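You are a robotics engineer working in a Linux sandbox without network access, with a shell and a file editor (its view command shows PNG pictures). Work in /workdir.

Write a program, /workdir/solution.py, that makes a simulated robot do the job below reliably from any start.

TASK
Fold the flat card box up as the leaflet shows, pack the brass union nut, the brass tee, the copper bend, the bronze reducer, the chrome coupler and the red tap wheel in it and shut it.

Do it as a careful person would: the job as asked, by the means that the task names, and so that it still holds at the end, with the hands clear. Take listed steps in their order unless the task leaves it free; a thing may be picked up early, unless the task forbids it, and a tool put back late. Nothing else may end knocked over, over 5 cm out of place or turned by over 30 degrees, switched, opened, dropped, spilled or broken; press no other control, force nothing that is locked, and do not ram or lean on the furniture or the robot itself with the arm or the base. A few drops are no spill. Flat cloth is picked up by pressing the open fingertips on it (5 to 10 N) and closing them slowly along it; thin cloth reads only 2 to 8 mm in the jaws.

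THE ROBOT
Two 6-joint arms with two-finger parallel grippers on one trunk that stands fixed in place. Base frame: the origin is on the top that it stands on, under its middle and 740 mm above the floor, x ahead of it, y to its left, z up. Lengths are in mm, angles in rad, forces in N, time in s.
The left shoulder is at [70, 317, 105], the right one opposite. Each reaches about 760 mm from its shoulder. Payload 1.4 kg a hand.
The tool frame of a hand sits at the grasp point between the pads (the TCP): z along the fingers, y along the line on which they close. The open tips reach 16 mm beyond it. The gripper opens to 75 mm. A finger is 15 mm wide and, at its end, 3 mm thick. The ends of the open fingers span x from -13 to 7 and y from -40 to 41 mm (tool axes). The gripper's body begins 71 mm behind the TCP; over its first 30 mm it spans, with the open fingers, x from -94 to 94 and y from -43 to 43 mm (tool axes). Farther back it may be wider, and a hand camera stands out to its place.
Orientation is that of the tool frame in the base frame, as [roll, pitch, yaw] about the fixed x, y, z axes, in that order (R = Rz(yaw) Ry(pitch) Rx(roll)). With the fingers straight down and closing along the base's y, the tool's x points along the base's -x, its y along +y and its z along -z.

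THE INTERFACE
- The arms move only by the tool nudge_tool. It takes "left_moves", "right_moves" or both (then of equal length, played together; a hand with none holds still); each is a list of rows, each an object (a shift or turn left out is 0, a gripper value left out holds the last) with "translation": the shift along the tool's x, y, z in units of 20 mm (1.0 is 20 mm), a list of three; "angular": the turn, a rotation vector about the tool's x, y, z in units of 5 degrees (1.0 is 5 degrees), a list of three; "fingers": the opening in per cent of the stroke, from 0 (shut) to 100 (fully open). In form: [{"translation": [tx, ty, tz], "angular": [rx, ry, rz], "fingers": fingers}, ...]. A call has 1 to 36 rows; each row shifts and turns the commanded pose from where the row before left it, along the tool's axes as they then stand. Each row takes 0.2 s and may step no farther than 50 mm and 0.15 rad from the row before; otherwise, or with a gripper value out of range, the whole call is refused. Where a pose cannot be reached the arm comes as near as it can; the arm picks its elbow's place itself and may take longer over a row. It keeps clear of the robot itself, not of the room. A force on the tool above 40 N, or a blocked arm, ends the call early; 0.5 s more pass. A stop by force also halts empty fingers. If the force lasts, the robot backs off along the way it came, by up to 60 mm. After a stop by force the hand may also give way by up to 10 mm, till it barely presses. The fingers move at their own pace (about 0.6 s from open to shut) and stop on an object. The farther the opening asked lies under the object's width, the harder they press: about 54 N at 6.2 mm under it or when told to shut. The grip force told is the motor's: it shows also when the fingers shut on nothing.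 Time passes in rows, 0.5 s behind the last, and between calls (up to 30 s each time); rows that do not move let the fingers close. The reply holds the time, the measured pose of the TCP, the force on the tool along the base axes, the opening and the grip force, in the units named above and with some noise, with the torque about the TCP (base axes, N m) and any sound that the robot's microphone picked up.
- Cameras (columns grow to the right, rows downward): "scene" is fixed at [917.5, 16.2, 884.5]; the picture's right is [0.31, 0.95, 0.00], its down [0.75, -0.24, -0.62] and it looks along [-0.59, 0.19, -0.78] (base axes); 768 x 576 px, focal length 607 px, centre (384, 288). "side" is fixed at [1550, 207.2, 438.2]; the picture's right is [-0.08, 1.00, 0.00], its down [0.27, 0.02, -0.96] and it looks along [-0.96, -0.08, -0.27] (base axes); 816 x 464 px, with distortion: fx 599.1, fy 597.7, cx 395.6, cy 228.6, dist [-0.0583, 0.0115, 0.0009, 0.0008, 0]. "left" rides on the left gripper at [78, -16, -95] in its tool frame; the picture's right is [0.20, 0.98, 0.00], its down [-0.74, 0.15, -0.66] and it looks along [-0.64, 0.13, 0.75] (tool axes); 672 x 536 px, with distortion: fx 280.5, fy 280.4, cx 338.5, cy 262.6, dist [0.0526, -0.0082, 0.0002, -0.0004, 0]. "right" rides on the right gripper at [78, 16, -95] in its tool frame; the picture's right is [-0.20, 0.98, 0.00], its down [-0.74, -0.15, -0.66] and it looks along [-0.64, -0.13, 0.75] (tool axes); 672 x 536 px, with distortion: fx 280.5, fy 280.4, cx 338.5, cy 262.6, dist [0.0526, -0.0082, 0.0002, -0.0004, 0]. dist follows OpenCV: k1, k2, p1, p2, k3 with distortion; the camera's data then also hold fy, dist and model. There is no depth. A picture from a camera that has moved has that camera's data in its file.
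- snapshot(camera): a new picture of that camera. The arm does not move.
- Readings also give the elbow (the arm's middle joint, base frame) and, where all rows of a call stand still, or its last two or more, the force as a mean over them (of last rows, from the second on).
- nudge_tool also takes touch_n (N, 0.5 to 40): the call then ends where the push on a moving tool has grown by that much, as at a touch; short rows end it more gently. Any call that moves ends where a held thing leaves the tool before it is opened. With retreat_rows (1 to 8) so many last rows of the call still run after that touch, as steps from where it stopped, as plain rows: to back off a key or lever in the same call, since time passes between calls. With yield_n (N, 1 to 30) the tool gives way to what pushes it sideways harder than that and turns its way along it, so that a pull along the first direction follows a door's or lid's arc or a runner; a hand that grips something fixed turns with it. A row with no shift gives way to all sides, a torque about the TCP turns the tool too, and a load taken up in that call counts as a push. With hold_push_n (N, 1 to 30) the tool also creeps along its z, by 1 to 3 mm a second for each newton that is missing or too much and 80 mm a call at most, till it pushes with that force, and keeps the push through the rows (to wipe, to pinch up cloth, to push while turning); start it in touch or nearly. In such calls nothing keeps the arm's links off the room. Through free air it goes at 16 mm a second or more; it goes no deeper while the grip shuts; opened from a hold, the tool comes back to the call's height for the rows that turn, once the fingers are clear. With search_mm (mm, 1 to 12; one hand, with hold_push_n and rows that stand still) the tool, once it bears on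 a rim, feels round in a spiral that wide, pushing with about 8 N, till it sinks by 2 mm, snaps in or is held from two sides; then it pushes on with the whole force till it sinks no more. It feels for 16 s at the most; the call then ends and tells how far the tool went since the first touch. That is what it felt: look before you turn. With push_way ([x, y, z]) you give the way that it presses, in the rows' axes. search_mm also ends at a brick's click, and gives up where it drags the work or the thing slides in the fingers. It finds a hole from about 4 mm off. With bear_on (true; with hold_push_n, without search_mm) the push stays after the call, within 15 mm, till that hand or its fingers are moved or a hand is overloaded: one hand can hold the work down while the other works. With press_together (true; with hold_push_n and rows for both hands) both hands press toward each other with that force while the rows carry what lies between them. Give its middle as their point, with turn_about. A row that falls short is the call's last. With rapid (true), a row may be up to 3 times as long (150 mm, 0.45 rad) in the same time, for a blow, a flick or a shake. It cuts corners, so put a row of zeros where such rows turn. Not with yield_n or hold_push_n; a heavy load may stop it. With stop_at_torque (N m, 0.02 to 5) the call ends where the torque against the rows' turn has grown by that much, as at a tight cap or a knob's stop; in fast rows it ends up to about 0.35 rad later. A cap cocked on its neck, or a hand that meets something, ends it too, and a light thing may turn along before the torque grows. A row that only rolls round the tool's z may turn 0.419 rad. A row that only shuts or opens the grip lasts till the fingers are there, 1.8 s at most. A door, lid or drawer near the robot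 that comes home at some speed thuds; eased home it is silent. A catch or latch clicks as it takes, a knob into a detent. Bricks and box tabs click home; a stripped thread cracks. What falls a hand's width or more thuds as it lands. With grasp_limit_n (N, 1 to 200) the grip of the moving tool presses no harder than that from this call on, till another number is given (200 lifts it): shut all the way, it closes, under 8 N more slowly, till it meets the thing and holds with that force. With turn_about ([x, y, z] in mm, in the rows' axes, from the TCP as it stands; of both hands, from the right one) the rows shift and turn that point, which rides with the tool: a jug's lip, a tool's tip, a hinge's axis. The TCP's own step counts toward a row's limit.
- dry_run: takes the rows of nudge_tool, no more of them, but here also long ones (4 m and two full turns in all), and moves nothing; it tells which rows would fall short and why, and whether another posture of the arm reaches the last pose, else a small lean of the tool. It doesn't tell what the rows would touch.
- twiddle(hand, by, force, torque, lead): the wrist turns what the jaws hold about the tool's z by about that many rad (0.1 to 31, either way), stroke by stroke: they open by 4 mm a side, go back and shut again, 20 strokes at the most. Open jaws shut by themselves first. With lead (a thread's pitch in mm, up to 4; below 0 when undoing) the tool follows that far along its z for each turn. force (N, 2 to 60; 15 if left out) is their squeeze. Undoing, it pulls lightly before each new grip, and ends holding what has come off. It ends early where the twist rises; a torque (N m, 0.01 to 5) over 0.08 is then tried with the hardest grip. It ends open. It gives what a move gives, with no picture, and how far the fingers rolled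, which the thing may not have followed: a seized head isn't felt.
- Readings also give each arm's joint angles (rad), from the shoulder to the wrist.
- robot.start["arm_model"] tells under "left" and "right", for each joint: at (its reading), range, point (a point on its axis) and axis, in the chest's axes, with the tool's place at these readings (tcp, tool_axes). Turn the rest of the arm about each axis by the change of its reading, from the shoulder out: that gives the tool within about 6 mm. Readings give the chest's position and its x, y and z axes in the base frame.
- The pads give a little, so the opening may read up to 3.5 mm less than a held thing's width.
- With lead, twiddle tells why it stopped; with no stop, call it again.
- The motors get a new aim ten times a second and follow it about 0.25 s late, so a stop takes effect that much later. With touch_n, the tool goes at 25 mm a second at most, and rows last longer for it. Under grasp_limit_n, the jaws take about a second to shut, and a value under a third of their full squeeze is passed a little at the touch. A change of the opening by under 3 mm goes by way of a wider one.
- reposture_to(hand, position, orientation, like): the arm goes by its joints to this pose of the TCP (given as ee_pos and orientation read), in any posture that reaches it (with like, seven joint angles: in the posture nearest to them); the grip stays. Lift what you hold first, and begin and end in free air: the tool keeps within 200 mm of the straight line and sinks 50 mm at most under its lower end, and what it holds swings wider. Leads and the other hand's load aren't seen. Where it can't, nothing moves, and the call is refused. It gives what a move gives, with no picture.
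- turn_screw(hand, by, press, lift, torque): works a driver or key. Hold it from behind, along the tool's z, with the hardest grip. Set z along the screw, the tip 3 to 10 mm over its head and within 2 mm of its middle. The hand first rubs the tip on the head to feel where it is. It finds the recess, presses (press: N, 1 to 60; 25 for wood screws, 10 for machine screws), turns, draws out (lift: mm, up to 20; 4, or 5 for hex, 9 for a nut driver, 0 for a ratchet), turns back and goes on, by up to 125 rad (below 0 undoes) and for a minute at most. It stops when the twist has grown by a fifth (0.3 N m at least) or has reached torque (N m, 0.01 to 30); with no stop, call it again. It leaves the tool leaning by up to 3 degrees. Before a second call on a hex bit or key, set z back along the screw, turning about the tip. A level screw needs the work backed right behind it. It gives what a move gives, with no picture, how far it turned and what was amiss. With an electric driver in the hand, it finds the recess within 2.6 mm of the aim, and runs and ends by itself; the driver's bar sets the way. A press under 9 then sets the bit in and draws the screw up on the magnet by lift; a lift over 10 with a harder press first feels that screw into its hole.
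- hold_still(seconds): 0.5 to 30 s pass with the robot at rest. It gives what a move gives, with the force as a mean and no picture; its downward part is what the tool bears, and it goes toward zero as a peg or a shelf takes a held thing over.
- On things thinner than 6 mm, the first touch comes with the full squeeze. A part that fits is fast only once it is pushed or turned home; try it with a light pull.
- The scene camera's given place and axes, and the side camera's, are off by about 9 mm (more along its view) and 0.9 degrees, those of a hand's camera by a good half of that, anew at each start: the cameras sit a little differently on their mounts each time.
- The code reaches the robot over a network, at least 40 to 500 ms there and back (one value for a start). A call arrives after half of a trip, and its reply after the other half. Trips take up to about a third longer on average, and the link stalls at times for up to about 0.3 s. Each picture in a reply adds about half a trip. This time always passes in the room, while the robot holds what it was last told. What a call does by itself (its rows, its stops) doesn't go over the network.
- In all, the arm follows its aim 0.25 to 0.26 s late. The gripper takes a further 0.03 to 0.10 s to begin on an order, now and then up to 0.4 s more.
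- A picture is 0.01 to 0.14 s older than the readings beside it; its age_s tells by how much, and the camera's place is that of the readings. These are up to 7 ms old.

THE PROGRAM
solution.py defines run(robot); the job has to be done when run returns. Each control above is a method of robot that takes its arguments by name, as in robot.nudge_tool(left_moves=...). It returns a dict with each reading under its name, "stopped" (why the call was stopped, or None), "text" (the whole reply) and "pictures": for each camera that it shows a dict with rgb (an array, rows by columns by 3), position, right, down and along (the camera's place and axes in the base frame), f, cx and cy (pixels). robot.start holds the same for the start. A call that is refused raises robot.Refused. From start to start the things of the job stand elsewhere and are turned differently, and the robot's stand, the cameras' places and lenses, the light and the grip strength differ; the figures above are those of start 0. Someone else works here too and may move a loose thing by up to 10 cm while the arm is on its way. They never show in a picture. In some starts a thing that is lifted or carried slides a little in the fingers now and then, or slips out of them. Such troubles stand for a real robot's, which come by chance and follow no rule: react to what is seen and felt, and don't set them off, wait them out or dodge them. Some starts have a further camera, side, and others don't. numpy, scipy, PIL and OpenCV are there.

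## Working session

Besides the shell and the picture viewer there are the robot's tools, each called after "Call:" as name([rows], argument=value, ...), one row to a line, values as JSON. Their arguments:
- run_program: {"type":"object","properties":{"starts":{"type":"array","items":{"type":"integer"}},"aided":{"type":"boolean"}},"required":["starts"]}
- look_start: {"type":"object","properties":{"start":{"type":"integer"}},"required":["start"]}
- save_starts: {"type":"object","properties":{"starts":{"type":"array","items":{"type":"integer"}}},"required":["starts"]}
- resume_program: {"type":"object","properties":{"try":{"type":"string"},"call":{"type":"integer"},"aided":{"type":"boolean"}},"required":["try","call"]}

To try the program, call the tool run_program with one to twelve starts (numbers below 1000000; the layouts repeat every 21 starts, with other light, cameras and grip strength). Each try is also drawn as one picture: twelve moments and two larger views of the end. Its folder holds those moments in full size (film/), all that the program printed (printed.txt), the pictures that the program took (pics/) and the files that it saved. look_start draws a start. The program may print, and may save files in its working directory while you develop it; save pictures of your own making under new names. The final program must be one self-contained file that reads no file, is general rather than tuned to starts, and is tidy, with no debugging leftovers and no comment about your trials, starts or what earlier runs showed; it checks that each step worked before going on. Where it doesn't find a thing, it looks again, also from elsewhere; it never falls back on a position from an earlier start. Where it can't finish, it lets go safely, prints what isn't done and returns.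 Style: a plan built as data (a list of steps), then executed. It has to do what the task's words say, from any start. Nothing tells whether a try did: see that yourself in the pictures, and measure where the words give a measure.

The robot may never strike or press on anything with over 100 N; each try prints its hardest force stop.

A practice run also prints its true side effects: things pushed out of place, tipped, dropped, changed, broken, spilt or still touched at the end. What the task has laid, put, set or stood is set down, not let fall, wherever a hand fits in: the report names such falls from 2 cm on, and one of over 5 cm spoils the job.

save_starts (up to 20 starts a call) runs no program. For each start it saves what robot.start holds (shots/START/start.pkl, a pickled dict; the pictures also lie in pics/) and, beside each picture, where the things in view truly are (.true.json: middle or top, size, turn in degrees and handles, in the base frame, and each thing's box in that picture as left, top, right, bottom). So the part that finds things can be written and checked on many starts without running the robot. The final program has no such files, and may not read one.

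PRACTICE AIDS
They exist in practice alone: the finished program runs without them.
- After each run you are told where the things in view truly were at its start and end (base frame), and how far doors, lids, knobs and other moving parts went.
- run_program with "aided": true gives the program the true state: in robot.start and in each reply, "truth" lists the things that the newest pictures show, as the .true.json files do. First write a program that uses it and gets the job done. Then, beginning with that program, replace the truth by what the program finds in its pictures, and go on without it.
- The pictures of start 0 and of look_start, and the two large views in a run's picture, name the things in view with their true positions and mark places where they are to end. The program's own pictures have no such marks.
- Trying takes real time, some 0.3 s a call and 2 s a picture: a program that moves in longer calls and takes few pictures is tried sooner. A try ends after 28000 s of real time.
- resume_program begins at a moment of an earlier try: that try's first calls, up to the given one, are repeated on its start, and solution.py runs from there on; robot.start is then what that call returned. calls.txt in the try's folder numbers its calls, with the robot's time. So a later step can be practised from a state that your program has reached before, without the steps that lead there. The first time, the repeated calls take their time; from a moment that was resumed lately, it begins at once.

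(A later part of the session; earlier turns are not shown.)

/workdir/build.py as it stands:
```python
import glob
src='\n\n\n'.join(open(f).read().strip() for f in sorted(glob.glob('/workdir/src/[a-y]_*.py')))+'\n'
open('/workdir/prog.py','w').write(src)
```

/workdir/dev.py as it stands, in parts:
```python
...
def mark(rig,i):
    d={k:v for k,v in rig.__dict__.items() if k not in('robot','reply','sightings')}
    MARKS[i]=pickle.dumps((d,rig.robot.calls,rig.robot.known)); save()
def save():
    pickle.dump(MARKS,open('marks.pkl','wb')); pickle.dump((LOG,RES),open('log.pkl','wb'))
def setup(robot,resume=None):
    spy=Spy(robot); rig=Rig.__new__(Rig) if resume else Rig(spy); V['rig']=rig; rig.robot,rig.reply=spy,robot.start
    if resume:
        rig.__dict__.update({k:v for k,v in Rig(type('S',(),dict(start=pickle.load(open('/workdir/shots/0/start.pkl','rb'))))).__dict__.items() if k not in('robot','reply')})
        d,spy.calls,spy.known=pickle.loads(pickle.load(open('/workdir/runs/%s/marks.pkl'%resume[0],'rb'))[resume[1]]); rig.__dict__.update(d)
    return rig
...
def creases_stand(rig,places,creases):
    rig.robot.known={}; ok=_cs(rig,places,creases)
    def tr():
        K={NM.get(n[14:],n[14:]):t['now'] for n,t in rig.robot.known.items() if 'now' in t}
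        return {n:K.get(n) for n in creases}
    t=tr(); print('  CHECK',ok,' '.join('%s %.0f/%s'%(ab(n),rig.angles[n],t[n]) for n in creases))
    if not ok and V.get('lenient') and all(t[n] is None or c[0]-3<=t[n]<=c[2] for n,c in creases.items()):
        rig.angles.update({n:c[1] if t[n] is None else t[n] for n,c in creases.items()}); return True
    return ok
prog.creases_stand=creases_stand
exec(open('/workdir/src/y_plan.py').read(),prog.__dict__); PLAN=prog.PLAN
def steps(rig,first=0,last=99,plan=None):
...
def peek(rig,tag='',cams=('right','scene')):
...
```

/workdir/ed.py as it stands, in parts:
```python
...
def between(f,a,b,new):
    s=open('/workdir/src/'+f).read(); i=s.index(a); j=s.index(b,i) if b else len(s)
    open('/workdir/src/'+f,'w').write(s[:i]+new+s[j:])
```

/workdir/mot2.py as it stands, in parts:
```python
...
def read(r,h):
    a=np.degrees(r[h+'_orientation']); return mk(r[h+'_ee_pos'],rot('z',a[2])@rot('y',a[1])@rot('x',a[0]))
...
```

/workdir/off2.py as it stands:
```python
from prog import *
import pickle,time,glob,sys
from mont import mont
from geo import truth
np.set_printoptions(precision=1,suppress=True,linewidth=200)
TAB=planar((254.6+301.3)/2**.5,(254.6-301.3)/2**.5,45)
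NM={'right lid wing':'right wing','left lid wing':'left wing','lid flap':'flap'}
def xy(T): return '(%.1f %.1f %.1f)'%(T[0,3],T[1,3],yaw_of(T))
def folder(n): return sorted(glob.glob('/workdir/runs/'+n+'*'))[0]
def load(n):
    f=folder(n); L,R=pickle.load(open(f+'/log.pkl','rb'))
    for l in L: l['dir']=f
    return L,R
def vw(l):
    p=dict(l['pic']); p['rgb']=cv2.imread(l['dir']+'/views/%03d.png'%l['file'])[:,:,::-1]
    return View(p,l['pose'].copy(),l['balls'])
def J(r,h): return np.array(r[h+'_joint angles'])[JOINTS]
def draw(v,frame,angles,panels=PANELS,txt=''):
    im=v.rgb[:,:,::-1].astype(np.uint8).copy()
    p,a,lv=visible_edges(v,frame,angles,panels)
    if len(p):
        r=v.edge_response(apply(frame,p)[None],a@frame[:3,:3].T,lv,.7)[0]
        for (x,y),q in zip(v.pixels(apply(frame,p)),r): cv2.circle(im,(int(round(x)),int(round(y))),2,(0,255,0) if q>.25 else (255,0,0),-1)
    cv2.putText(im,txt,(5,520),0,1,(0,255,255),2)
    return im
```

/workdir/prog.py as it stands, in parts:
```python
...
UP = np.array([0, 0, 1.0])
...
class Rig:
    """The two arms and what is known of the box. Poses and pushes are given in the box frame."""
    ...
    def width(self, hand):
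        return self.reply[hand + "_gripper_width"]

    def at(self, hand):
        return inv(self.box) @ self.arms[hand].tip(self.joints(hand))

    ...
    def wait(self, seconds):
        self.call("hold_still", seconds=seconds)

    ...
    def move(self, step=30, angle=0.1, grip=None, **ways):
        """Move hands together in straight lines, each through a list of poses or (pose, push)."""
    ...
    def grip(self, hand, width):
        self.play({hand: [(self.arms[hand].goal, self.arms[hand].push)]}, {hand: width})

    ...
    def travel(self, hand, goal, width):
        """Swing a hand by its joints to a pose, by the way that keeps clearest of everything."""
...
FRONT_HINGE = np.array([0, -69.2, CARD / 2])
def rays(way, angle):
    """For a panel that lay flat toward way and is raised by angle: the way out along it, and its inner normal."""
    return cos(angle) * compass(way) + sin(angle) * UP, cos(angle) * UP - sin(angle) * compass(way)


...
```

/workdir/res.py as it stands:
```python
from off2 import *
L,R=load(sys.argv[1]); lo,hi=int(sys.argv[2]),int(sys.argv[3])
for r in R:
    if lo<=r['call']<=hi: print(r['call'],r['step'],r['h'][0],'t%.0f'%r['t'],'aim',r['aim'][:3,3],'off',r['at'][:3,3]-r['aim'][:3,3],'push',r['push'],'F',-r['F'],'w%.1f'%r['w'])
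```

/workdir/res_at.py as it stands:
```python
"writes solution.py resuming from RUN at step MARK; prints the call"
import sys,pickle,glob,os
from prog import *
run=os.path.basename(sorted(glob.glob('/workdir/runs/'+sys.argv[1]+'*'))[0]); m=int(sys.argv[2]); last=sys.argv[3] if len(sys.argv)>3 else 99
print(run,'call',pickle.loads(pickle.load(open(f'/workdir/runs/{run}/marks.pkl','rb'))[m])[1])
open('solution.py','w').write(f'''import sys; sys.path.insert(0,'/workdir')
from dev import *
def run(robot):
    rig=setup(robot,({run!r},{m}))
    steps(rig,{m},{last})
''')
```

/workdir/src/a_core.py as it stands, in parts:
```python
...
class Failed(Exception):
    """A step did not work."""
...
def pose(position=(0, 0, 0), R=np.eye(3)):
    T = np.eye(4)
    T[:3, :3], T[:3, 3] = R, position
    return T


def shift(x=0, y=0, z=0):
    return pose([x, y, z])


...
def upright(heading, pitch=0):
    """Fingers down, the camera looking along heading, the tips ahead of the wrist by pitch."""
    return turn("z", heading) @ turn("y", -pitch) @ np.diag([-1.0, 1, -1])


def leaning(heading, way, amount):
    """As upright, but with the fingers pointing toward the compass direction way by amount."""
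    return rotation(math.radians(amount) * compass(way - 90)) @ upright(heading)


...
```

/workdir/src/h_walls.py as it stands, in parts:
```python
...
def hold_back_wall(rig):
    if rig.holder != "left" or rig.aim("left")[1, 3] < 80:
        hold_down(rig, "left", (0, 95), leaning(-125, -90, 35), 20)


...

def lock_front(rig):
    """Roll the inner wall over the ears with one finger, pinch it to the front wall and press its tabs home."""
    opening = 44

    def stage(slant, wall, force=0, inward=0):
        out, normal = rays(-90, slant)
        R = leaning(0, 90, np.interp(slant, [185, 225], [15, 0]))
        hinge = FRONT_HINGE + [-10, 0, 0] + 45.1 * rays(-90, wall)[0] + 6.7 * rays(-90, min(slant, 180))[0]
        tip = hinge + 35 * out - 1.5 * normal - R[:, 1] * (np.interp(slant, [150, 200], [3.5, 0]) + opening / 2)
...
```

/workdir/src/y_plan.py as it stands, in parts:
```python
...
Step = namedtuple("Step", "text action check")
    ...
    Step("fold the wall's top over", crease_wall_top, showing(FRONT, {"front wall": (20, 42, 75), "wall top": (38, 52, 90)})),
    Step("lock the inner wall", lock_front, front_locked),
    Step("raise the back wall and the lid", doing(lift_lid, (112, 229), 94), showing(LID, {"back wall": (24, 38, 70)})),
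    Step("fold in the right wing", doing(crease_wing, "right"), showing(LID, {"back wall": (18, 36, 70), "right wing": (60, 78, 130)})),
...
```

```bash
cd /workdir; cat > solution.py <<'E'
import sys; sys.path.insert(0,'/workdir')
from dev import *
def run(robot):
    rig=setup(robot,('053_start12',13))
    opening = 44
    def stage(slant, wall, force=0, inward=0):
        out, normal = rays(-90, slant)
        R = leaning(0, 90, 15)
        hinge = FRONT_HINGE + [-10, 0, 0] + 45.1 * rays(-90, wall)[0] + 6.7 * rays(-90, min(slant, 180))[0]
        tip = hinge + 35 * out - 1.5 * normal - R[:, 1] * (np.interp(slant, [150, 200], [3.5, 0]) + opening / 2)
        return pose(tip, R), force * normal + [0, inward, 0]
    def astride(w, z, force=0, inward=0, lean=0):
        R = leaning(0, 90, lean)
        return pose(np.array([-10, -70.7, z]) + R[:,1]*w/2, R), np.array([0,inward,-force])
    start = stage(95, 42)[0]
    rig.travel("right", shift(0, -25, 50) @ start, opening)
    rig.move(right=shift(y=-25) @ start)
    rig.move(step=6, right=[stage(*s) for s in ((95, 42), (115, 58, 1.4), (138, 70, 2.2), (156, 78, 3),(170,84,5,.5))])
    for i in range(3):
        rig.move(step=6, right=astride(44,33,14,1,12)); rig.wait(1); peek(rig,'press')
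        if rig.at('right')[2,3]<33: break
        rig.move(step=3, right=astride(44,41,3,1,12)); rig.wait(1); peek(rig,'relax')
    rig.move(step=4, grip={"right": (44,36)}, right=astride(36,18,12,1,3)); peek(rig,'w36')
    rig.move(step=4, grip={"right": (36,20)}, right=astride(20,10,8,1)); peek(rig,'w20')
    if rig.at('right')[2,3]>22: save(); return
    rig.move(step=4, right=astride(18,6,3,1)); peek(rig,'deep')
    for w in (14,11,8):
        rig.move(step=1.5, grip={"right": w}, right=astride(w,6,2,0)); rig.wait(.5); peek(rig,'pinch %d'%w)
    mark(rig,50)
    for w in (12,16,24):
        rig.move(step=1.5, grip={"right": w}, right=astride(11,6,0,0)); rig.wait(.5); peek(rig,'open %d'%w)
    rig.move(step=15, right=astride(11, 70)); peek(rig,'up')
    save()
E
```

```text
(no output)
```

Call:
resume_program(try="053_start12", call=243, aided=true)

```text
start 12: the program ran to its end; ended at 504 s after 44 calls; force stops 0; side effects: carton back is still touched; picture: runs/056_start12/film.png
truly, at the start (base frame, mm): flat card box middle [245.0, 79.0, 2.0], turned 12.0 degrees; brass union nut middle [471.0, 332.0, 12.0], turned -20.0 degrees; flat card box inside top [245.0, 81.0, 3.0], turned 12.0 degrees; brass tee middle [529.0, 310.0, 14.0], turned -20.0 degrees; copper bend middle [596.0, 287.0, 13.0], turned -20.0 degrees; bronze reducer middle [495.0, 398.0, 14.0], turned -20.0 degrees; chrome coupler middle [554.0, 377.0, 14.0], turned -20.0 degrees; red tap wheel middle [612.0, 356.0, 13.0], turned -20.0 degrees; pink t-shirt middle [312.0, 496.0, 31.0], its own corners (two of the hem, then the upper outer ends) [[379.0, 426.0, 2.0], [313.0, 468.0, 1.0], [385.0, 569.0, 1.0], [317.0, 393.0, 3.0]], the middle of its top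 edge [300.0, 590.0, 2.0], 18% lying open; flat card box inner wall middle [276.0, -61.0, 2.0], turned to 0.0 degrees (shut 90.0, open 0.0); flat card box wall top middle [271.0, -36.0, 2.0], turned to -0.0 degrees (shut 90.0, open 0.0); flat card box lid flap middle [190.0, 333.0, 2.0], turned to 0.0 degrees (shut 90.0, open 0.0); flat card box right front ear middle [382.0, 12.0, 2.0], turned to -0.0 degrees (shut 90.0, open 0.0); flat card box front wall middle [265.0, -11.0, 2.0], turned to -0.0 degrees (shut 90.0, open 0.0); flat card box left front ear middle [149.0, -39.0, 2.0], turned to -0.0 degrees (shut 90.0, open 0.0); flat card box right lid wing middle [313.0, 279.0, 2.0], turned to 0.0 degrees (shut 90.0, open 0.0)
truly, at the end (base frame, mm): flat card box middle [340.0, -53.0, 2.0], turned 44.0 degrees; brass union nut middle [471.0, 332.0, 12.0], turned -20.0 degrees; flat card box inside top [339.0, -52.0, 3.0], turned 44.0 degrees; brass tee middle [529.0, 310.0, 14.0], turned -20.0 degrees; copper bend middle [596.0, 287.0, 13.0], turned -20.0 degrees; bronze reducer middle [495.0, 398.0, 14.0], turned -20.0 degrees; chrome coupler middle [554.0, 377.0, 14.0], turned -20.0 degrees; red tap wheel middle [612.0, 356.0, 13.0], turned -20.0 degrees; flat card box back wall middle [276.0, 12.0, 1.0], turned to -0.1 degrees (shut 90.0, open 0.0); flat card box wall top middle [387.0, -101.0, 48.0], turned to 70.3 degrees (shut 90.0, open 0.0); flat card box inner wall middle [383.0, -97.0, 27.0], turned to 104.8 degrees (shut 90.0, open 0.0); flat card box front wall middle [389.0, -103.0, 24.0], turned to 89.4 degrees (shut 90.0, open 0.0); flat card box lid middle [215.0, 74.0, 2.0], turned to 0.7 degrees (shut 90.0, open 0.0); flat card box left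 front ear middle [337.0, -149.0, 25.0], turned to 89.6 degrees (shut 90.0, open 0.0); flat card box left back ear middle [245.0, -60.0, 25.0], turned to 98.7 degrees (shut 90.0, open 0.0); flat card box right back ear middle [348.0, 41.0, 25.0], turned to 98.5 degrees (shut 90.0, open 0.0)
truly, parts that move: flat card box inner wall turns from 90 (shut) to 0 (open) degrees: 0 at the start, 0 to 109 on the way, 104.8 at the end; flat card box wall top turns from 90 (shut) to 0 (open) degrees: -0 at the start, -0 to 97.2 on the way, 70.3 at the end; flat card box lid flap turns from 90 (shut) to 0 (open) degrees: 0 at the start, 0 to 0 on the way, 0 at the end; flat card box right front ear turns from 90 (shut) to 0 (open) degrees: -0 at the start, -0 to 97.5 on the way, 89.6 at the end; flat card box front wall turns from 90 (shut) to 0 (open) degrees: -0 at the start, -0 to 91.6 on the way, 89.4 at the end; flat card box left front ear turns from 90 (shut) to 0 (open) degrees: -0 at the start, -0 to 114.6 on the way, 89.6 at the end; flat card box right lid wing turns from 90 (shut) to 0 (open) degrees: 0 at the start, 0 to 0 on the way, 0 at the end; flat card box back wall turns from 90 (shut) to 0 (open) degrees: -0.1 at the start, -0.1 to 0.1 on the way, -0.1 at the end
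  PEEK press 249 R [-11.1 -49.4  37.7] w44.0 g0 tab [-17.2  41.3] wt=86.4 iw=9.2 fw=91.6 lfe=114.5 lbe=98.8 rbe=98.6 box (-51.7 23.4 -1.0) 0 
  PEEK relax 252 R [-11.3 -49.2  44.6] w44.0 g0 tab [-18.3  47.1] wt=84.9 iw=5.5 fw=89.8 lfe=90.5 lbe=98.8 rbe=98.6 box (-51.7 23.4 -1.0) 0 
  PEEK press 255 R [-10.6 -49.7  35.1] w44.0 g1 tab [-18.5  38. ] wt=89.3 iw=11.3 fw=90.6 lfe=91.0 lbe=98.8 rbe=98.6 box (-51.7 23.4 -1.0) 0 
  PEEK relax 258 R [-11.4 -48.8  43.9] w44.0 g0 tab [-17.9  45.8] wt=85.7 iw=5.6 fw=90.3 lfe=90.6 lbe=98.8 rbe=98.6 box (-51.7 23.4 -1.0) 0 
  PEEK press 261 R [-11.1 -50.2  24.8] w44.0 g0 tab [-23.4  24.1] wt=95.5 iw=23.3 fw=90.6 lfe=90.4 rfe=95.7 lbe=98.8 box (-51.7 23.4 -1.0) 0 
  PEEK w36 263 R [-10.3 -49.1   2. ] w37.2 g9 tab [-34.1  13.2] iw=42.3 fw=88.0 wt=97.2 lfe=89.5 rfe=89.5 lbe=98.8 box (-51.7 23.4 -1.0) 0 
  PEEK w20 265 R [ -9.8 -54.7   2.1] w24.3 g30 tab [-46.6   5.1] iw=63.3 fw=88.6 wt=95.6 lfe=89.5 rfe=89.5 lbe=98.7 box (-51.7 23.4 -1.0) 0 
  PEEK deep 267 R [ -9.8 -55.2   2.4] w24.0 g28 tab [-47.    5.1] iw=65.6 fw=88.6 wt=93.9 lfe=89.5 rfe=89.5 lbe=98.7 box (-51.7 23.4 -1.0) 0 
  PEEK pinch 14 270 R [-11.2 -60.7   2.8] w16.2 g19 tab [-55.2   4.9] iw=95.2 fw=88.9 wt=74.9 lfe=89.5 rfe=89.5 lbe=98.7 box (-51.7 23.4 -1.0) 0 
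  PEEK pinch 11 273 R [-11.  -64.    2.7] w11.7 g6 tab [-60.1   4.6] fw=89.6 iw=106.3 wt=70.0 lfe=89.8 rfe=89.8 lbe=98.7 box (-51.7 23.4 -1.0) 0 
  PEEK pinch 8 276 R [-10.5 -65.4   2.9] w9.2 g7 tab [-62.9   4.4] fw=89.9 iw=109.0 wt=71.1 lfe=89.7 rfe=89.8 lbe=98.7 box (-51.7 23.4 -1.0) 0 
  PEEK open 12 279 R [-10.2 -62.3   3.6] w12.4 g1 tab [-59.8   4.7] fw=89.5 iw=105.8 wt=70.1 lfe=89.6 rfe=89.6 lbe=98.7 box (-51.7 23.4 -1.0) 0 
  PEEK open 16 282 R [-10.4 -63.3   3.7] w16.3 g0 tab [-59.4   4.7] fw=89.5 iw=105.2 wt=70.3 lfe=89.6 rfe=89.6 lbe=98.7 box (-51.7 23.4 -1.0) 0 
  PEEK open 24 285 R [-10.1 -64.1   3.6] w24.5 g0 tab [-59.3   4.7] fw=89.4 iw=105.1 wt=70.2 lfe=89.6 rfe=89.6 lbe=98.7 box (-51.7 23.4 -1.0) 0 
  PEEK up 287 R [-11.1 -65.4  69.8] w24.5 g0 tab [-59.2   4.7] wt=70.3 iw=104.9 fw=89.4 lfe=89.6 lbe=98.7 rbe=98.5 box (-51.7 23.4 -1.0) 0
```

```bash
cd /workdir
cat > solution.py <<'E'
import sys; sys.path.insert(0,'/workdir')
from dev import *
def run(robot):
    rig=setup(robot,('056_start12',50))
    def astride(w, z, force=0, inward=0, lean=0):
        R = leaning(0, 90, lean)
        return pose(np.array([-10, -70.7, z]) + R[:,1]*w/2, R), np.array([0,inward,-force])
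    for w in (8,9.3):
        rig.move(grip={"right": 17}, right=astride(11,6)); rig.move(step=8,right=astride(11,20)); peek(rig,'up')
        rig.grip('right',w); rig.wait(.5); peek(rig,'pinch')
        for F in (10,18,26):
            rig.move(step=8,right=astride(10,16,F)); rig.wait(.5); peek(rig,'push %d'%F)
            if 'click' in rig.sounds: break
        rig.move(step=8,right=astride(10,rig.at('right')[2,3])); peek(rig,'eased')
        if 'click' in rig.sounds: break
    rig.grip('right',24); peek(rig,'open')
    rig.move(step=15, right=astride(11, 70)); peek(rig,'up')
    save()
E
```

```text
(no output)
```

Call:
resume_program(try="056_start12", call=276, aided=true)

```text
start 12: the program ran to its end; ended at 528 s after 32 calls; force stops 0; side effects: carton back is still touched; picture: runs/057_start12/film.png
truly, at the start (base frame, mm): flat card box middle [245.0, 79.0, 2.0], turned 12.0 degrees; brass union nut middle [471.0, 332.0, 12.0], turned -20.0 degrees; flat card box inside top [245.0, 81.0, 3.0], turned 12.0 degrees; brass tee middle [529.0, 310.0, 14.0], turned -20.0 degrees; copper bend middle [596.0, 287.0, 13.0], turned -20.0 degrees; bronze reducer middle [495.0, 398.0, 14.0], turned -20.0 degrees; chrome coupler middle [554.0, 377.0, 14.0], turned -20.0 degrees; red tap wheel middle [612.0, 356.0, 13.0], turned -20.0 degrees; pink t-shirt middle [312.0, 496.0, 31.0], its own corners (two of the hem, then the upper outer ends) [[379.0, 426.0, 2.0], [313.0, 468.0, 1.0], [385.0, 569.0, 1.0], [317.0, 393.0, 3.0]], the middle of its top edge [300.0, 590.0, 2.0], 18% lying open; flat card box inner wall middle [276.0, -61.0, 2.0], turned to 0.0 degrees (shut 90.0, open 0.0); flat card box wall top middle [271.0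, -36.0, 2.0], turned to -0.0 degrees (shut 90.0, open 0.0); flat card box lid flap middle [190.0, 333.0, 2.0], turned to 0.0 degrees (shut 90.0, open 0.0); flat card box right front ear middle [382.0, 12.0, 2.0], turned to -0.0 degrees (shut 90.0, open 0.0); flat card box front wall middle [265.0, -11.0, 2.0], turned to -0.0 degrees (shut 90.0, open 0.0); flat card box left front ear middle [149.0, -39.0, 2.0], turned to -0.0 degrees (shut 90.0, open 0.0); flat card box right lid wing middle [313.0, 279.0, 2.0], turned to 0.0 degrees (shut 90.0, open 0.0)
truly, at the end (base frame, mm): flat card box middle [340.0, -54.0, 2.0], turned 44.0 degrees; brass union nut middle [471.0, 332.0, 12.0], turned -20.0 degrees; flat card box inside top [339.0, -53.0, 3.0], turned 44.0 degrees; brass tee middle [529.0, 310.0, 14.0], turned -20.0 degrees; copper bend middle [596.0, 287.0, 13.0], turned -20.0 degrees; bronze reducer middle [495.0, 398.0, 14.0], turned -20.0 degrees; chrome coupler middle [554.0, 377.0, 14.0], turned -20.0 degrees; red tap wheel middle [612.0, 356.0, 13.0], turned -20.0 degrees; flat card box back wall middle [276.0, 12.0, 1.0], turned to -0.1 degrees (shut 90.0, open 0.0); flat card box wall top middle [387.0, -101.0, 47.0], turned to 80.1 degrees (shut 90.0, open 0.0); flat card box inner wall middle [384.0, -98.0, 26.0], turned to 98.9 degrees (shut 90.0, open 0.0); flat card box front wall middle [389.0, -103.0, 24.0], turned to 89.4 degrees (shut 90.0, open 0.0); flat card box lid middle [216.0, 74.0, 2.0], turned to 1.1 degrees (shut 90.0, open 0.0); flat card box left front ear middle [338.0, -149.0, 25.0], turned to 89.6 degrees (shut 90.0, open 0.0); flat card box left back ear middle [246.0, -60.0, 24.0], turned to 98.7 degrees (shut 90.0,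 open 0.0); flat card box right back ear middle [348.0, 41.0, 24.0], turned to 98.5 degrees (shut 90.0, open 0.0)
truly, parts that move: flat card box inner wall turns from 90 (shut) to 0 (open) degrees: 0 at the start, 0 to 109.5 on the way, 98.9 at the end; flat card box wall top turns from 90 (shut) to 0 (open) degrees: -0 at the start, -0 to 97.2 on the way, 80.1 at the end; flat card box lid flap turns from 90 (shut) to 0 (open) degrees: 0 at the start, 0 to 0 on the way, 0 at the end; flat card box right front ear turns from 90 (shut) to 0 (open) degrees: -0 at the start, -0 to 97.5 on the way, 89.6 at the end; flat card box front wall turns from 90 (shut) to 0 (open) degrees: -0 at the start, -0 to 91.6 on the way, 89.4 at the end; flat card box left front ear turns from 90 (shut) to 0 (open) degrees: -0 at the start, -0 to 114.6 on the way, 89.6 at the end; flat card box right lid wing turns from 90 (shut) to 0 (open) degrees: 0 at the start, 0 to 0 on the way, 0 at the end; flat card box back wall turns from 90 (shut) to 0 (open) degrees: -0.1 at the start, -3.4 to 0.7 on the way, -0.1 at the end
  PEEK up 279 R [-10.1 -64.7  18.2] w17.2 g0 tab [-59.5   4.7] iw=105.3 fw=89.5 wt=70.3 lfe=89.6 rfe=89.6 lbe=98.7 box (-51.7 23.4 -1.0) 0 
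  PEEK pinch 282 R [ -8.9 -64.2  20.4] w8.8 g24 tab [-63.    4.4] iw=109.5 fw=89.9 wt=70.6 lfe=89.6 rfe=89.6 lbe=98.7 box (-51.7 23.4 -1.0) 1 
  PEEK push 10 285 R [ -9.3 -64.2  15.2] w8.8 g24 tab [-63.    4.3] iw=108.0 fw=89.9 wt=72.2 lfe=89.6 rfe=89.6 lbe=98.7 box (-51.7 23.4 -1.0) 0 
  PEEK push 18 288 R [ -9.4 -65.   13.4] w8.8 g25 tab [-63.    4.2] iw=107.6 fw=89.9 wt=72.6 lfe=89.6 rfe=89.6 lbe=98.7 box (-51.7 23.4 -1.0) 0 
  PEEK push 26 291 R [ -9.1 -65.1  11.6] w8.8 g25 tab [-63.    3.8] iw=104.2 fw=90.2 wt=76.2 bw=-3.4 lfe=89.7 lid=2.5 rfe=89.7 lbe=98.7 box (-51.7 23.4 -1.0) 1 
  PEEK eased 293 R [ -9.7 -65.5  15.7] w8.8 g24 tab [-63.    3.7] iw=103.1 fw=89.7 wt=77.3 lfe=89.6 rfe=89.6 lbe=98.7 box (-52.4 22.7 -1.0) 0 
  PEEK up 296 R [-10.1 -64.4  19.3] w16.8 g0 tab [-61.7   3.7] iw=101.1 fw=89.5 wt=77.7 lfe=89.6 rfe=89.6 lbe=98.7 box (-52.4 22.7 -1.0) 0 
  PEEK pinch 299 R [-10.5 -64.9  19.4] w9.0 g27 tab [-63.    3.4] iw=100.6 fw=89.6 wt=79.9 lfe=89.6 rfe=89.6 lbe=98.7 box (-52.4 22.7 -1.0) 0 
  !! 300 heard: click, click
  PEEK push 10 302 R [ -9.8 -64.3   2. ] w11.1 g6 tab [-61.8   3.4] fw=89.5 iw=98.9 wt=80.1 lfe=89.6 rfe=89.6 lbe=98.7 box (-52.4 22.7 -1.0) 0 heard: click, click
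  PEEK eased 304 R [ -9.6 -65.1   3.1] w11.1 g6 tab [-61.8   3.4] fw=89.5 iw=98.9 wt=80.1 lfe=89.6 rfe=89.6 lbe=98.7 box (-52.4 22.7 -1.0) 0 heard: click, click
  PEEK open 306 R [ -9.3 -69.    3.2] w24.0 g0 tab [-61.8   3.4] fw=89.4 iw=98.9 wt=80.1 lfe=89.6 rfe=89.6 lbe=98.7 box (-52.4 22.7 -1.0) 0 heard: click, click
  PEEK up 308 R [-11.4 -67.2  69.4] w24.0 g0 tab [-61.8   3.4] wt=80.1 iw=98.9 fw=89.4 lfe=89.6 lbe=98.7 rbe=98.5 box (-52.4 22.7 -1.0) 0 heard: click, click
```

```bash
cd /workdir; cat ed.py; cat > /tmp/e.py <<'E'
from ed import *
s=open('src/h_walls.py').read()
i=s.index('def lock_front(rig):')
s=s[:i]+'''def astride_front(opening, height, force=0, lean=0):
    """The outer finger lies against the upright front wall with its tip at that height, the other is inside."""
    R = leaning(0, 90, lean)
    return pose([-10, -70.7, height] + R[:, 1] * opening / 2, R), np.array([0, 1.0, -force])


def fold_inner_wall(rig):
    """Roll the inner wall over the ears with one finger, press it down and pinch it to the front wall."""
    opening, R = 44, leaning(0, 90, 15)

    def stage(slant, wall, force):
        out, normal = rays(-90, slant)
        tip = FRONT_HINGE + [-10, 0, 0] + 45.1 * rays(-90, wall)[0] + 41.7 * out - 1.5 * normal
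        return pose(tip - R[:, 1] * (opening / 2 + 3), R), force * normal

    hold_back_wall(rig)
    way = [stage(*s) for s in ((95, 42, 0), (115, 58, 1.4), (138, 70, 2.2), (156, 78, 3), (170, 84, 5))]
    rig.travel("right", shift(0, -25, 50) @ way[0][0], opening)
    rig.move(right=shift(y=-25) @ way[0][0])
    rig.move(step=6, right=way + [astride_front(opening, 35, 11, 12)])
    for force in (17, 20, 22, 24):
        # The wall drags the ears inward, where they prop it up; they spring back when it is eased.
        rig.move(step=3, right=astride_front(opening, 41, 3, 12))
        rig.wait(1)
        rig.move(step=6, right=astride_front(opening, 33, force, 12))
        rig.wait(1)
        if rig.at("right")[2, 3] < 27:
            break
    else:
        raise Failed("the inner wall does not give way")
    rig.move(step=4, grip={"right": (opening, 36)}, right=astride_front(36, 18, 12, 3))
    rig.move(step=3, grip={"right": (36, 8)}, right=[astride_front(22, 9, 6), astride_front(9, 7, 1)])
    rig.wait(1)


def inner_wall_down(rig):
    if rig.at("right")[2, 3] > 18 or not 7 < rig.width("right") < 13:
        return False
    rig.angles.update({"front wall": 89, "wall top": 80, "inner wall": 98, "left side": 88, "right side": 88,
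                       "left front ear": 90, "right front ear": 90})
    return True


def seat_tabs(rig):
    """Drag the pinched inner wall down till its tabs catch in the slots, then press them home from above."""
    hold_back_wall(rig)
    if rig.at("right")[2, 3] > 30:
        rig.travel("right", astride_front(10, 68)[0], 34)
    for _ in range(2):
        if not tabs_clicked(rig):
            rig.grip("right", 18)
            rig.move(step=10, right=astride_front(11, 22))
            rig.grip("right", 8)
            rig.move(right=astride_front(10, 17, 26))
            rig.wait(1.5)
            rig.move(grip={"right": 9.5}, right=astride_front(10, 12, 12))
            rig.move(right=astride_front(10, 9))
    rig.grip("right", 30)
    rig.move(step=20, right=astride_front(11, 68))
    on_top = pose([-10, -61.5, 48], upright(-90, 5))
    rig.move(angle=0.14, right=shift(z=20) @ on_top)
    rig.move(step=6, right=[shift(z=3) @ on_top, (on_top, -20 * UP)])
    rig.wait(0.5)
    rig.move(right=[on_top, shift(z=20) @ on_top])


def tabs_clicked(rig):
    return rig.sounds.count("click") >= 2


def front_locked(rig):
    return creases_stand(rig, ["left corner", "left flank", "scene"], {"front wall": (80, 89, 100)}) and tabs_clicked(rig)
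'''
open('src/h_walls.py','w').write(s)
s=open('src/y_plan.py').read()
s=s.replace('''    Step("lock the inner wall", lock_front, front_locked),
''','''    Step("fold the inner wall down", fold_inner_wall, inner_wall_down),
    Step("press its tabs into the slots", seat_tabs, front_locked),
''')
open('src/y_plan.py','w').write(s)
E
PYTHONPATH=. python3 /tmp/e.py; python3 build.py; sed -i 's/all(t\[n\] is None or c\[0\]-3<=t\[n\]<=c\[2\]/all(t[n] is not None and c[0]-3<=t[n]<=c[2]/' dev.py; python3 res_at.py 053 13
```

```text
def sub(f,*pairs):
    s=open('/workdir/src/'+f).read()
    for a,b in zip(pairs[::2],pairs[1::2]):
        assert s.count(a)==1,(f,a,s.count(a)); s=s.replace(a,b)
    open('/workdir/src/'+f,'w').write(s)
def between(f,a,b,new):
    s=open('/workdir/src/'+f).read(); i=s.index(a); j=s.index(b,i) if b else len(s)
    open('/workdir/src/'+f,'w').write(s[:i]+new+s[j:])
053_start12 call 243
```

Call:
resume_program(try="053_start12", call=243, aided=true)

```text
start 12: the program ran to its end; ended at 480 s after 14 calls; force stops 0; side effects: carton is still touched; carton front is still touched; carton inner is still touched; carton back is still touched; picture: runs/058_start12/film.png
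truly, at the start (base frame, mm): flat card box middle [245.0, 79.0, 2.0], turned 12.0 degrees; brass union nut middle [471.0, 332.0, 12.0], turned -20.0 degrees; flat card box inside top [245.0, 81.0, 3.0], turned 12.0 degrees; brass tee middle [529.0, 310.0, 14.0], turned -20.0 degrees; copper bend middle [596.0, 287.0, 13.0], turned -20.0 degrees; bronze reducer middle [495.0, 398.0, 14.0], turned -20.0 degrees; chrome coupler middle [554.0, 377.0, 14.0], turned -20.0 degrees; red tap wheel middle [612.0, 356.0, 13.0], turned -20.0 degrees; pink t-shirt middle [312.0, 496.0, 31.0], its own corners (two of the hem, then the upper outer ends) [[379.0, 426.0, 2.0], [313.0, 468.0, 1.0], [385.0, 569.0, 1.0], [317.0, 393.0, 3.0]], the middle of its top edge [300.0, 590.0, 2.0], 18% lying open; flat card box inner wall middle [276.0, -61.0, 2.0], turned to 0.0 degrees (shut 90.0, open 0.0); flat card box wall top middle [271.0, -36.0, 2.0], turned to -0.0 degrees (shut 90.0, open 0.0); flat card box lid flap middle [190.0, 333.0, 2.0], turned to 0.0 degrees (shut 90.0, open 0.0); flat card box right front ear middle [382.0, 12.0, 2.0], turned to -0.0 degrees (shut 90.0, open 0.0); flat card box front wall middle [265.0, -11.0, 2.0], turned to -0.0 degrees (shut 90.0, open 0.0); flat card box left front ear middle [149.0, -39.0, 2.0], turned to -0.0 degrees (shut 90.0, open 0.0); flat card box right lid wing middle [313.0, 279.0, 2.0], turned to 0.0 degrees (shut 90.0, open 0.0)
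truly, at the end (base frame, mm): flat card box middle [339.0, -53.0, 8.0], turned 44.0 degrees; brass union nut middle [471.0, 332.0, 12.0], turned -20.0 degrees; flat card box inside top [338.0, -52.0, 9.0], turned 44.0 degrees; brass tee middle [529.0, 310.0, 14.0], turned -20.0 degrees; copper bend middle [596.0, 287.0, 13.0], turned -20.0 degrees; bronze reducer middle [495.0, 398.0, 14.0], turned -20.0 degrees; chrome coupler middle [554.0, 377.0, 14.0], turned -20.0 degrees; red tap wheel middle [612.0, 356.0, 13.0], turned -20.0 degrees; flat card box inner wall middle [370.0, -84.0, 43.0], turned to 37.3 degrees (shut 90.0, open 0.0); flat card box back wall middle [276.0, 12.0, 1.0], turned to 5.5 degrees (shut 90.0, open 0.0); flat card box front wall middle [387.0, -101.0, 38.0], turned to 87.6 degrees (shut 90.0, open 0.0); flat card box wall top middle [383.0, -98.0, 59.0], turned to 95.2 degrees (shut 90.0, open 0.0); flat card box left front ear middle [335.0, -146.0, 37.0], turned to 89.5 degrees (shut 90.0, open 0.0); flat card box lid middle [215.0, 74.0, 2.0], turned to 0.8 degrees (shut 90.0, open 0.0); flat card box right front ear middle [432.0, -51.0, 36.0], turned to 89.5 degrees (shut 90.0, open 0.0); flat card box left back ear middle [244.0, -57.0, 24.0], turned to 98.8 degrees (shut 90.0, open 0.0)
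truly, parts that move: flat card box inner wall turns from 90 (shut) to 0 (open) degrees: 0 at the start, 0 to 37.3 on the way, 37.3 at the end; flat card box wall top turns from 90 (shut) to 0 (open) degrees: -0 at the start, -0 to 98 on the way, 95.2 at the end; flat card box lid flap turns from 90 (shut) to 0 (open) degrees: 0 at the start, 0 to 0 on the way, 0 at the end; flat card box right front ear turns from 90 (shut) to 0 (open) degrees: -0 at the start, -0 to 92.3 on the way, 89.5 at the end; flat card box front wall turns from 90 (shut) to 0 (open) degrees: -0 at the start, -0 to 91.5 on the way, 87.6 at the end; flat card box left front ear turns from 90 (shut) to 0 (open) degrees: -0 at the start, -0 to 112.3 on the way, 89.5 at the end; flat card box right lid wing turns from 90 (shut) to 0 (open) degrees: 0 at the start, 0 to 0 on the way, 0 at the end; flat card box back wall turns from 90 (shut) to 0 (open) degrees: -0.1 at the start, -0.2 to 5.5 on the way, 5.5 at the end
STEP 13 fold the inner wall down call 243 t 447 real 0
FAILED
END 14 call 257 t 480 real 39
```

```bash
cd /workdir; cat runs/058*/printed.txt
```

```text
STEP 13 fold the inner wall down call 243 t 447 real 0
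FAILED
END 14 call 257 t 480 real 39
```

```bash
cd /workdir; python3 res.py 058 243 272; python3 res.py 056 243 277 | head -20
```

```text
244 13 r t450 aim [ -10.  -149.7  116.8] off [ 0.8 -0.8 -0.3] push [0. 0. 0.] F [ 4.7 -1.4  2.1] w44.0
245 13 r t451 aim [ -10.  -149.7   66.8] off [ 2.3 -0.1 -0.4] push [0. 0. 0.] F [ 3.9 -2.2  0.5] w44.0
246 13 r t457 aim [-10.  -49.2  39.5] off [-1.4 -0.6 -1.4] push [ -0.   1. -11.] F [ -2.4   2.7 -12.7] w44.0
247 13 r t459 aim [-10.  -49.2  45.5] off [-1.   0.1  1. ] push [-0.  1. -3.] F [1.7 0.2 1.3] w43.9
249 13 r t463 aim [-10.  -49.2  37.5] off [ 0.1 -1.4 -4.5] push [ -0.   1. -17.] F [ -1.    2.7 -17.6] w44.0
251 13 r t467 aim [-10.  -49.2  45.5] off [-0.8  0.9 -1.3] push [-0.  1. -3.] F [ 1.5  0.2 -0.4] w44.0
253 13 r t471 aim [-10.  -49.2  37.5] off [ -0.7   2.2 -39.5] push [ -0.   1. -20.] F [-0.5 -0.8 -3.6] w44.2
255 13 r t475 aim [-10.  -52.7  18.9] off [ -0.2   8.5 -11. ] push [ -0.   1. -12.] F [-1.3  5.  -8.5] w42.2
256 13 r t478 aim [-10.  -66.2   7. ] off [-0.9 18.9  2.5] push [-0.  1. -1.] F [ 0.5  0.7 -5.5] w41.8
244 None r t450 aim [ -10.  -150.2  116.7] off [ 1.5 -1.6  0.4] push [0. 0. 0.] F [ 3.9 -0.9  2. ] w44.0
245 None r t451 aim [ -10.  -150.2   66.7] off [ 1.7 -1.3 -1.1] push [0. 0. 0.] F [ 3.3 -1.9  0.6] w44.0
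246 None r t456 aim [-10.  -56.4  48.8] off [-1.2  4.7 -0.3] push [-0.   1.4 -4.9] F [-2.6  1.9 -5.2] w44.0
247 None r t458 aim [-10.  -49.2  37.5] off [-1.2 -0.3 -0. ] push [ -0.   1. -14.] F [ -2.9   2.8 -13. ] w44.0
250 None r t463 aim [-10.  -49.2  45.5] off [-1.3 -0.1 -1. ] push [-0.  1. -3.] F [ 0.4  1.5 -0.2] w44.0
253 None r t467 aim [-10.  -49.2  37.5] off [-0.5 -0.6 -1.9] push [ -0.   1. -14.] F [ -1.6   2.7 -13.9] w44.0
256 None r t471 aim [-10.  -49.2  45.5] off [-2.   0.5 -2. ] push [-0.  1. -3.] F [ 1.3  2.  -0.7] w44.0
259 None r t475 aim [-10.  -49.2  37.5] off [-0.8 -1.1 -9.1] push [ -0.   1. -14.] F [  2.5   1.4 -10. ] w44.0
262 None r t480 aim [-10.  -52.7  18.9] off [ -0.3   3.6 -16.9] push [ -0.   1. -12.] F [ 0.2  0.2 -3.4] w37.2
264 None r t482 aim [-10.  -60.7  10. ] off [ 0.2  6.  -7.8] push [-0.  1. -8.] F [-2.4  2.7 -9.2] w24.3
266 None r t484 aim [-10.  -61.7   6. ] off [ 0.2  6.5 -3.6] push [-0.  1. -3.] F [-4.2  1.4 -7. ] w24.0
268 None r t485 aim [-10.  -63.7   6. ] off [-1.   4.1 -3.2] push [ 0.  0. -2.] F [ 1.6  0.6 -2.5] w16.7
271 None r t488 aim [-10.  -65.2   6. ] off [-1.2  2.1 -3.2] push [ 0.  0. -2.] F [ 2.3 -1.2 -0.6] w12.4
274 None r t491 aim [-10.  -66.7   6. ] off [-0.9  1.8 -3. ] push [ 0.  0. -2.] F [ 3.1 -1.2 -0.3] w9.9
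277 None r t494 aim [-10.  -65.2   6. ] off [-0.7  3.  -2.2] push [0. 0. 0.] F [ 0.8  0.2 -0. ] w12.4
```

```bash
cd /workdir; cat > /tmp/e.py <<'E'
from ed import *
between('h_walls.py','    for force in (17, 20, 22, 24):','def inner_wall_down','''    for opening, eased, forces in ((44, 41, (17, 20, 22, 24)), (32, 39, (15, 19, 23))):
        for force in forces:
            # The wall drags the ears inward, where they prop it up; they spring back when it is eased.
            rig.move(step=8, right=astride_front(rig.width("right"), eased, 3, 12))
            rig.move(grip={"right": opening}, right=astride_front(opening, eased, 3, 12))
            rig.wait(0.5)
            rig.move(step=6, right=astride_front(opening, opening - 11, force, 12))
            rig.wait(0.5)
            if rig.at("right")[2, 3] < opening - 17:
                break
        else:
            raise Failed("the inner wall does not give way")
    rig.move(step=3, grip={"right": (32, 8)}, right=[astride_front(22, 9, 6, 6), astride_front(9, 7, 1)])
    rig.wait(1)


''')
E
PYTHONPATH=. python3 /tmp/e.py; python3 build.py; python3 res_at.py 053 13
```

```text
053_start12 call 243
```

Call:
resume_program(try="053_start12", call=243, aided=true)

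```text
start 12: the program ran to its end; ended at 490 s after 24 calls; force stops 0; side effects: carton is still touched; carton front is still touched; carton inner is still touched; carton back is still touched; picture: runs/059_start12/film.png
truly, at the start (base frame, mm): flat card box middle [245.0, 79.0, 2.0], turned 12.0 degrees; brass union nut middle [471.0, 332.0, 12.0], turned -20.0 degrees; flat card box inside top [245.0, 81.0, 3.0], turned 12.0 degrees; brass tee middle [529.0, 310.0, 14.0], turned -20.0 degrees; copper bend middle [596.0, 287.0, 13.0], turned -20.0 degrees; bronze reducer middle [495.0, 398.0, 14.0], turned -20.0 degrees; chrome coupler middle [554.0, 377.0, 14.0], turned -20.0 degrees; red tap wheel middle [612.0, 356.0, 13.0], turned -20.0 degrees; pink t-shirt middle [312.0, 496.0, 31.0], its own corners (two of the hem, then the upper outer ends) [[379.0, 426.0, 2.0], [313.0, 468.0, 1.0], [385.0, 569.0, 1.0], [317.0, 393.0, 3.0]], the middle of its top edge [300.0, 590.0, 2.0], 18% lying open; flat card box inner wall middle [276.0, -61.0, 2.0], turned to 0.0 degrees (shut 90.0, open 0.0); flat card box wall top middle [271.0, -36.0, 2.0], turned to -0.0 degrees (shut 90.0, open 0.0); flat card box lid flap middle [190.0, 333.0, 2.0], turned to 0.0 degrees (shut 90.0, open 0.0); flat card box right front ear middle [382.0, 12.0, 2.0], turned to -0.0 degrees (shut 90.0, open 0.0); flat card box front wall middle [265.0, -11.0, 2.0], turned to -0.0 degrees (shut 90.0, open 0.0); flat card box left front ear middle [149.0, -39.0, 2.0], turned to -0.0 degrees (shut 90.0, open 0.0); flat card box right lid wing middle [313.0, 279.0, 2.0], turned to 0.0 degrees (shut 90.0, open 0.0)
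truly, at the end (base frame, mm): flat card box middle [341.0, -54.0, 13.0], turned 45.0 degrees; brass union nut middle [471.0, 332.0, 12.0], turned -20.0 degrees; flat card box inside top [340.0, -53.0, 14.0], turned 45.0 degrees; brass tee middle [529.0, 310.0, 14.0], turned -20.0 degrees; copper bend middle [596.0, 287.0, 13.0], turned -20.0 degrees; bronze reducer middle [495.0, 398.0, 14.0], turned -20.0 degrees; chrome coupler middle [554.0, 377.0, 14.0], turned -20.0 degrees; red tap wheel middle [612.0, 356.0, 13.0], turned -20.0 degrees; flat card box front wall middle [387.0, -100.0, 46.0], turned to 88.6 degrees (shut 90.0, open 0.0); flat card box inner wall middle [378.0, -91.0, 47.0], turned to 85.8 degrees (shut 90.0, open 0.0); flat card box back wall middle [277.0, 11.0, 1.0], turned to 9.2 degrees (shut 90.0, open 0.0); flat card box wall top middle [382.0, -96.0, 68.0], turned to 79.2 degrees (shut 90.0, open 0.0); flat card box left front ear middle [335.0, -146.0, 46.0], turned to 89.6 degrees (shut 90.0, open 0.0); flat card box lid middle [216.0, 72.0, 2.0], turned to 0.7 degrees (shut 90.0, open 0.0); flat card box left back ear middle [244.0, -59.0, 25.0], turned to 98.6 degrees (shut 90.0, open 0.0); flat card box right back ear middle [347.0, 43.0, 25.0], turned to 98.4 degrees (shut 90.0, open 0.0)
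truly, parts that move: flat card box inner wall turns from 90 (shut) to 0 (open) degrees: 0 at the start, 0 to 98.8 on the way, 85.8 at the end; flat card box wall top turns from 90 (shut) to 0 (open) degrees: -0 at the start, -0 to 97.7 on the way, 79.2 at the end; flat card box lid flap turns from 90 (shut) to 0 (open) degrees: 0 at the start, 0 to 0 on the way, 0 at the end; flat card box right front ear turns from 90 (shut) to 0 (open) degrees: -0 at the start, -0 to 91.7 on the way, 89.4 at the end; flat card box front wall turns from 90 (shut) to 0 (open) degrees: -0 at the start, -0 to 91.6 on the way, 88.6 at the end; flat card box left front ear turns from 90 (shut) to 0 (open) degrees: -0 at the start, -0 to 113.3 on the way, 89.6 at the end; flat card box right lid wing turns from 90 (shut) to 0 (open) degrees: 0 at the start, 0 to 0 on the way, 0 at the end; flat card box back wall turns from 90 (shut) to 0 (open) degrees: -0.1 at the start, -0.2 to 9.2 on the way, 9.2 at the end
STEP 13 fold the inner wall down call 243 t 447 real 0
  !! 260 stopped in row 4 (right hand): the held thing left the tool; the commanded pose is now the measured one
FAILED
END 14 call 267 t 489 real 58
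```

```bash
cd /workdir; cat runs/059*/printed.txt; python3 res.py 059 243 290
```

```text
STEP 13 fold the inner wall down call 243 t 447 real 0
  !! 260 stopped in row 4 (right hand): the held thing left the tool; the commanded pose is now the measured one
FAILED
END 14 call 267 t 489 real 58
244 13 r t450 aim [ -10.  -149.7  116.8] off [ 0.3 -0.5 -1.2] push [0. 0. 0.] F [2.1 0.  1. ] w44.0
245 13 r t451 aim [ -10.  -149.7   66.8] off [ 4.1 -1.7  2. ] push [0. 0. 0.] F [ 5.5 -3.   1.3] w44.0
246 13 r t457 aim [-10.  -49.2  39.5] off [-0.7 -0.7 -1.7] push [ -0.   1. -11.] F [ -1.3   2.3 -11.7] w44.0
247 13 r t459 aim [-10.  -49.2  45.5] off [-0.2  1.4  0.1] push [-0.  1. -3.] F [-1.6  0.8 -0.4] w43.9
248 13 r t460 aim [-10.  -49.2  45.5] off [-0.2  1.4  0.1] push [-0.  1. -3.] F [ 1.5  1.5 -0.7] w43.9
250 13 r t463 aim [-10.  -49.2  37.5] off [ 0.8  0.4 -3.6] push [ -0.   1. -17.] F [  0.7   1.7 -15.4] w44.0
252 13 r t466 aim [-10.  -49.2  45.5] off [-0.2  1.4 -1.4] push [-0.  1. -3.] F [ 0.9  0.4 -1.3] w44.0
253 13 r t467 aim [-10.  -49.2  45.5] off [-0.7  1.5 -1.3] push [-0.  1. -3.] F [ 2.   0.6 -0.4] w44.0
255 13 r t471 aim [-10.  -49.2  37.5] off [ -1.9   0.9 -39.6] push [ -0.   1. -20.] F [-0.5 -0.7 -6. ] w44.0
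257 13 r t474 aim [-10.  -49.1  43.5] off [ -2.8   5.  -10.7] push [-0.  1. -3.] F [ 1.6 -2.3  5.9] w47.4
258 13 r t475 aim [-10.  -55.   42.3] off [ -1.8   1.3 -16.6] push [-0.  1. -3.] F [ 1.9 -1.6  3.5] w33.0
263 13 l t481 aim [-1.6 99.   3. ] off [ 3.7  4.6 -4.5] push [  0.   0. -20.] F [  0.4  -1.  -21.3] w0.0
264 13 r t483 aim [-10.  -55.   24.3] off [ -0.4  -1.6 -25.2] push [ -0.   1. -15.] F [-0.7 -0.6 -5.5] w31.6
266 13 r t488 aim [-10.  -66.2   7. ] off [-0.2  9.5 13.4] push [-0.  1. -1.] F [-3.9  4.2 -7.9] w20.6
```

```bash
cd /workdir; cat > /tmp/e.py <<'E'
from ed import *
between('h_walls.py','    for opening, eased, forces in','def inner_wall_down','''    for force in (18, 21, 24, 26):
        # The wall drags the ears inward, where they prop it up; they spring back when it is eased.
        rig.move(step=3, right=astride_front(opening, 41, 2, 15))
        rig.wait(1)
        rig.move(step=6, grip={"right": opening - 3}, right=astride_front(opening - 3, 31, force, 15))
        rig.wait(0.5)
        if rig.at("right")[2, 3] < 25:
            break
    else:
        raise Failed("the inner wall does not give way")
    rig.move(step=6, grip={"right": 30}, right=astride_front(31, 3, 4, 15))
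    rig.move(angle=0.06, right=astride_front(31, 6, 3))
    rig.move(step=2.2, grip={"right": (30, 8)}, right=astride_front(9, 6, 3))
    rig.wait(1)


''')
E
PYTHONPATH=. python3 /tmp/e.py; python3 build.py; cat > solution.py <<'E'
import sys; sys.path.insert(0,'/workdir')
from dev import *
def run(robot):
    rig=setup(robot,('053_start12',13))
    mv=Rig.move
    def move(s,*a,**k):
        mv(s,*a,**k)
        if V.get('step') in (13,14) and s.robot.calls>247 and 'right' in k: peek(s)
    Rig.move=move
    steps(rig,13,15)
E
```

```text
(no output)
```

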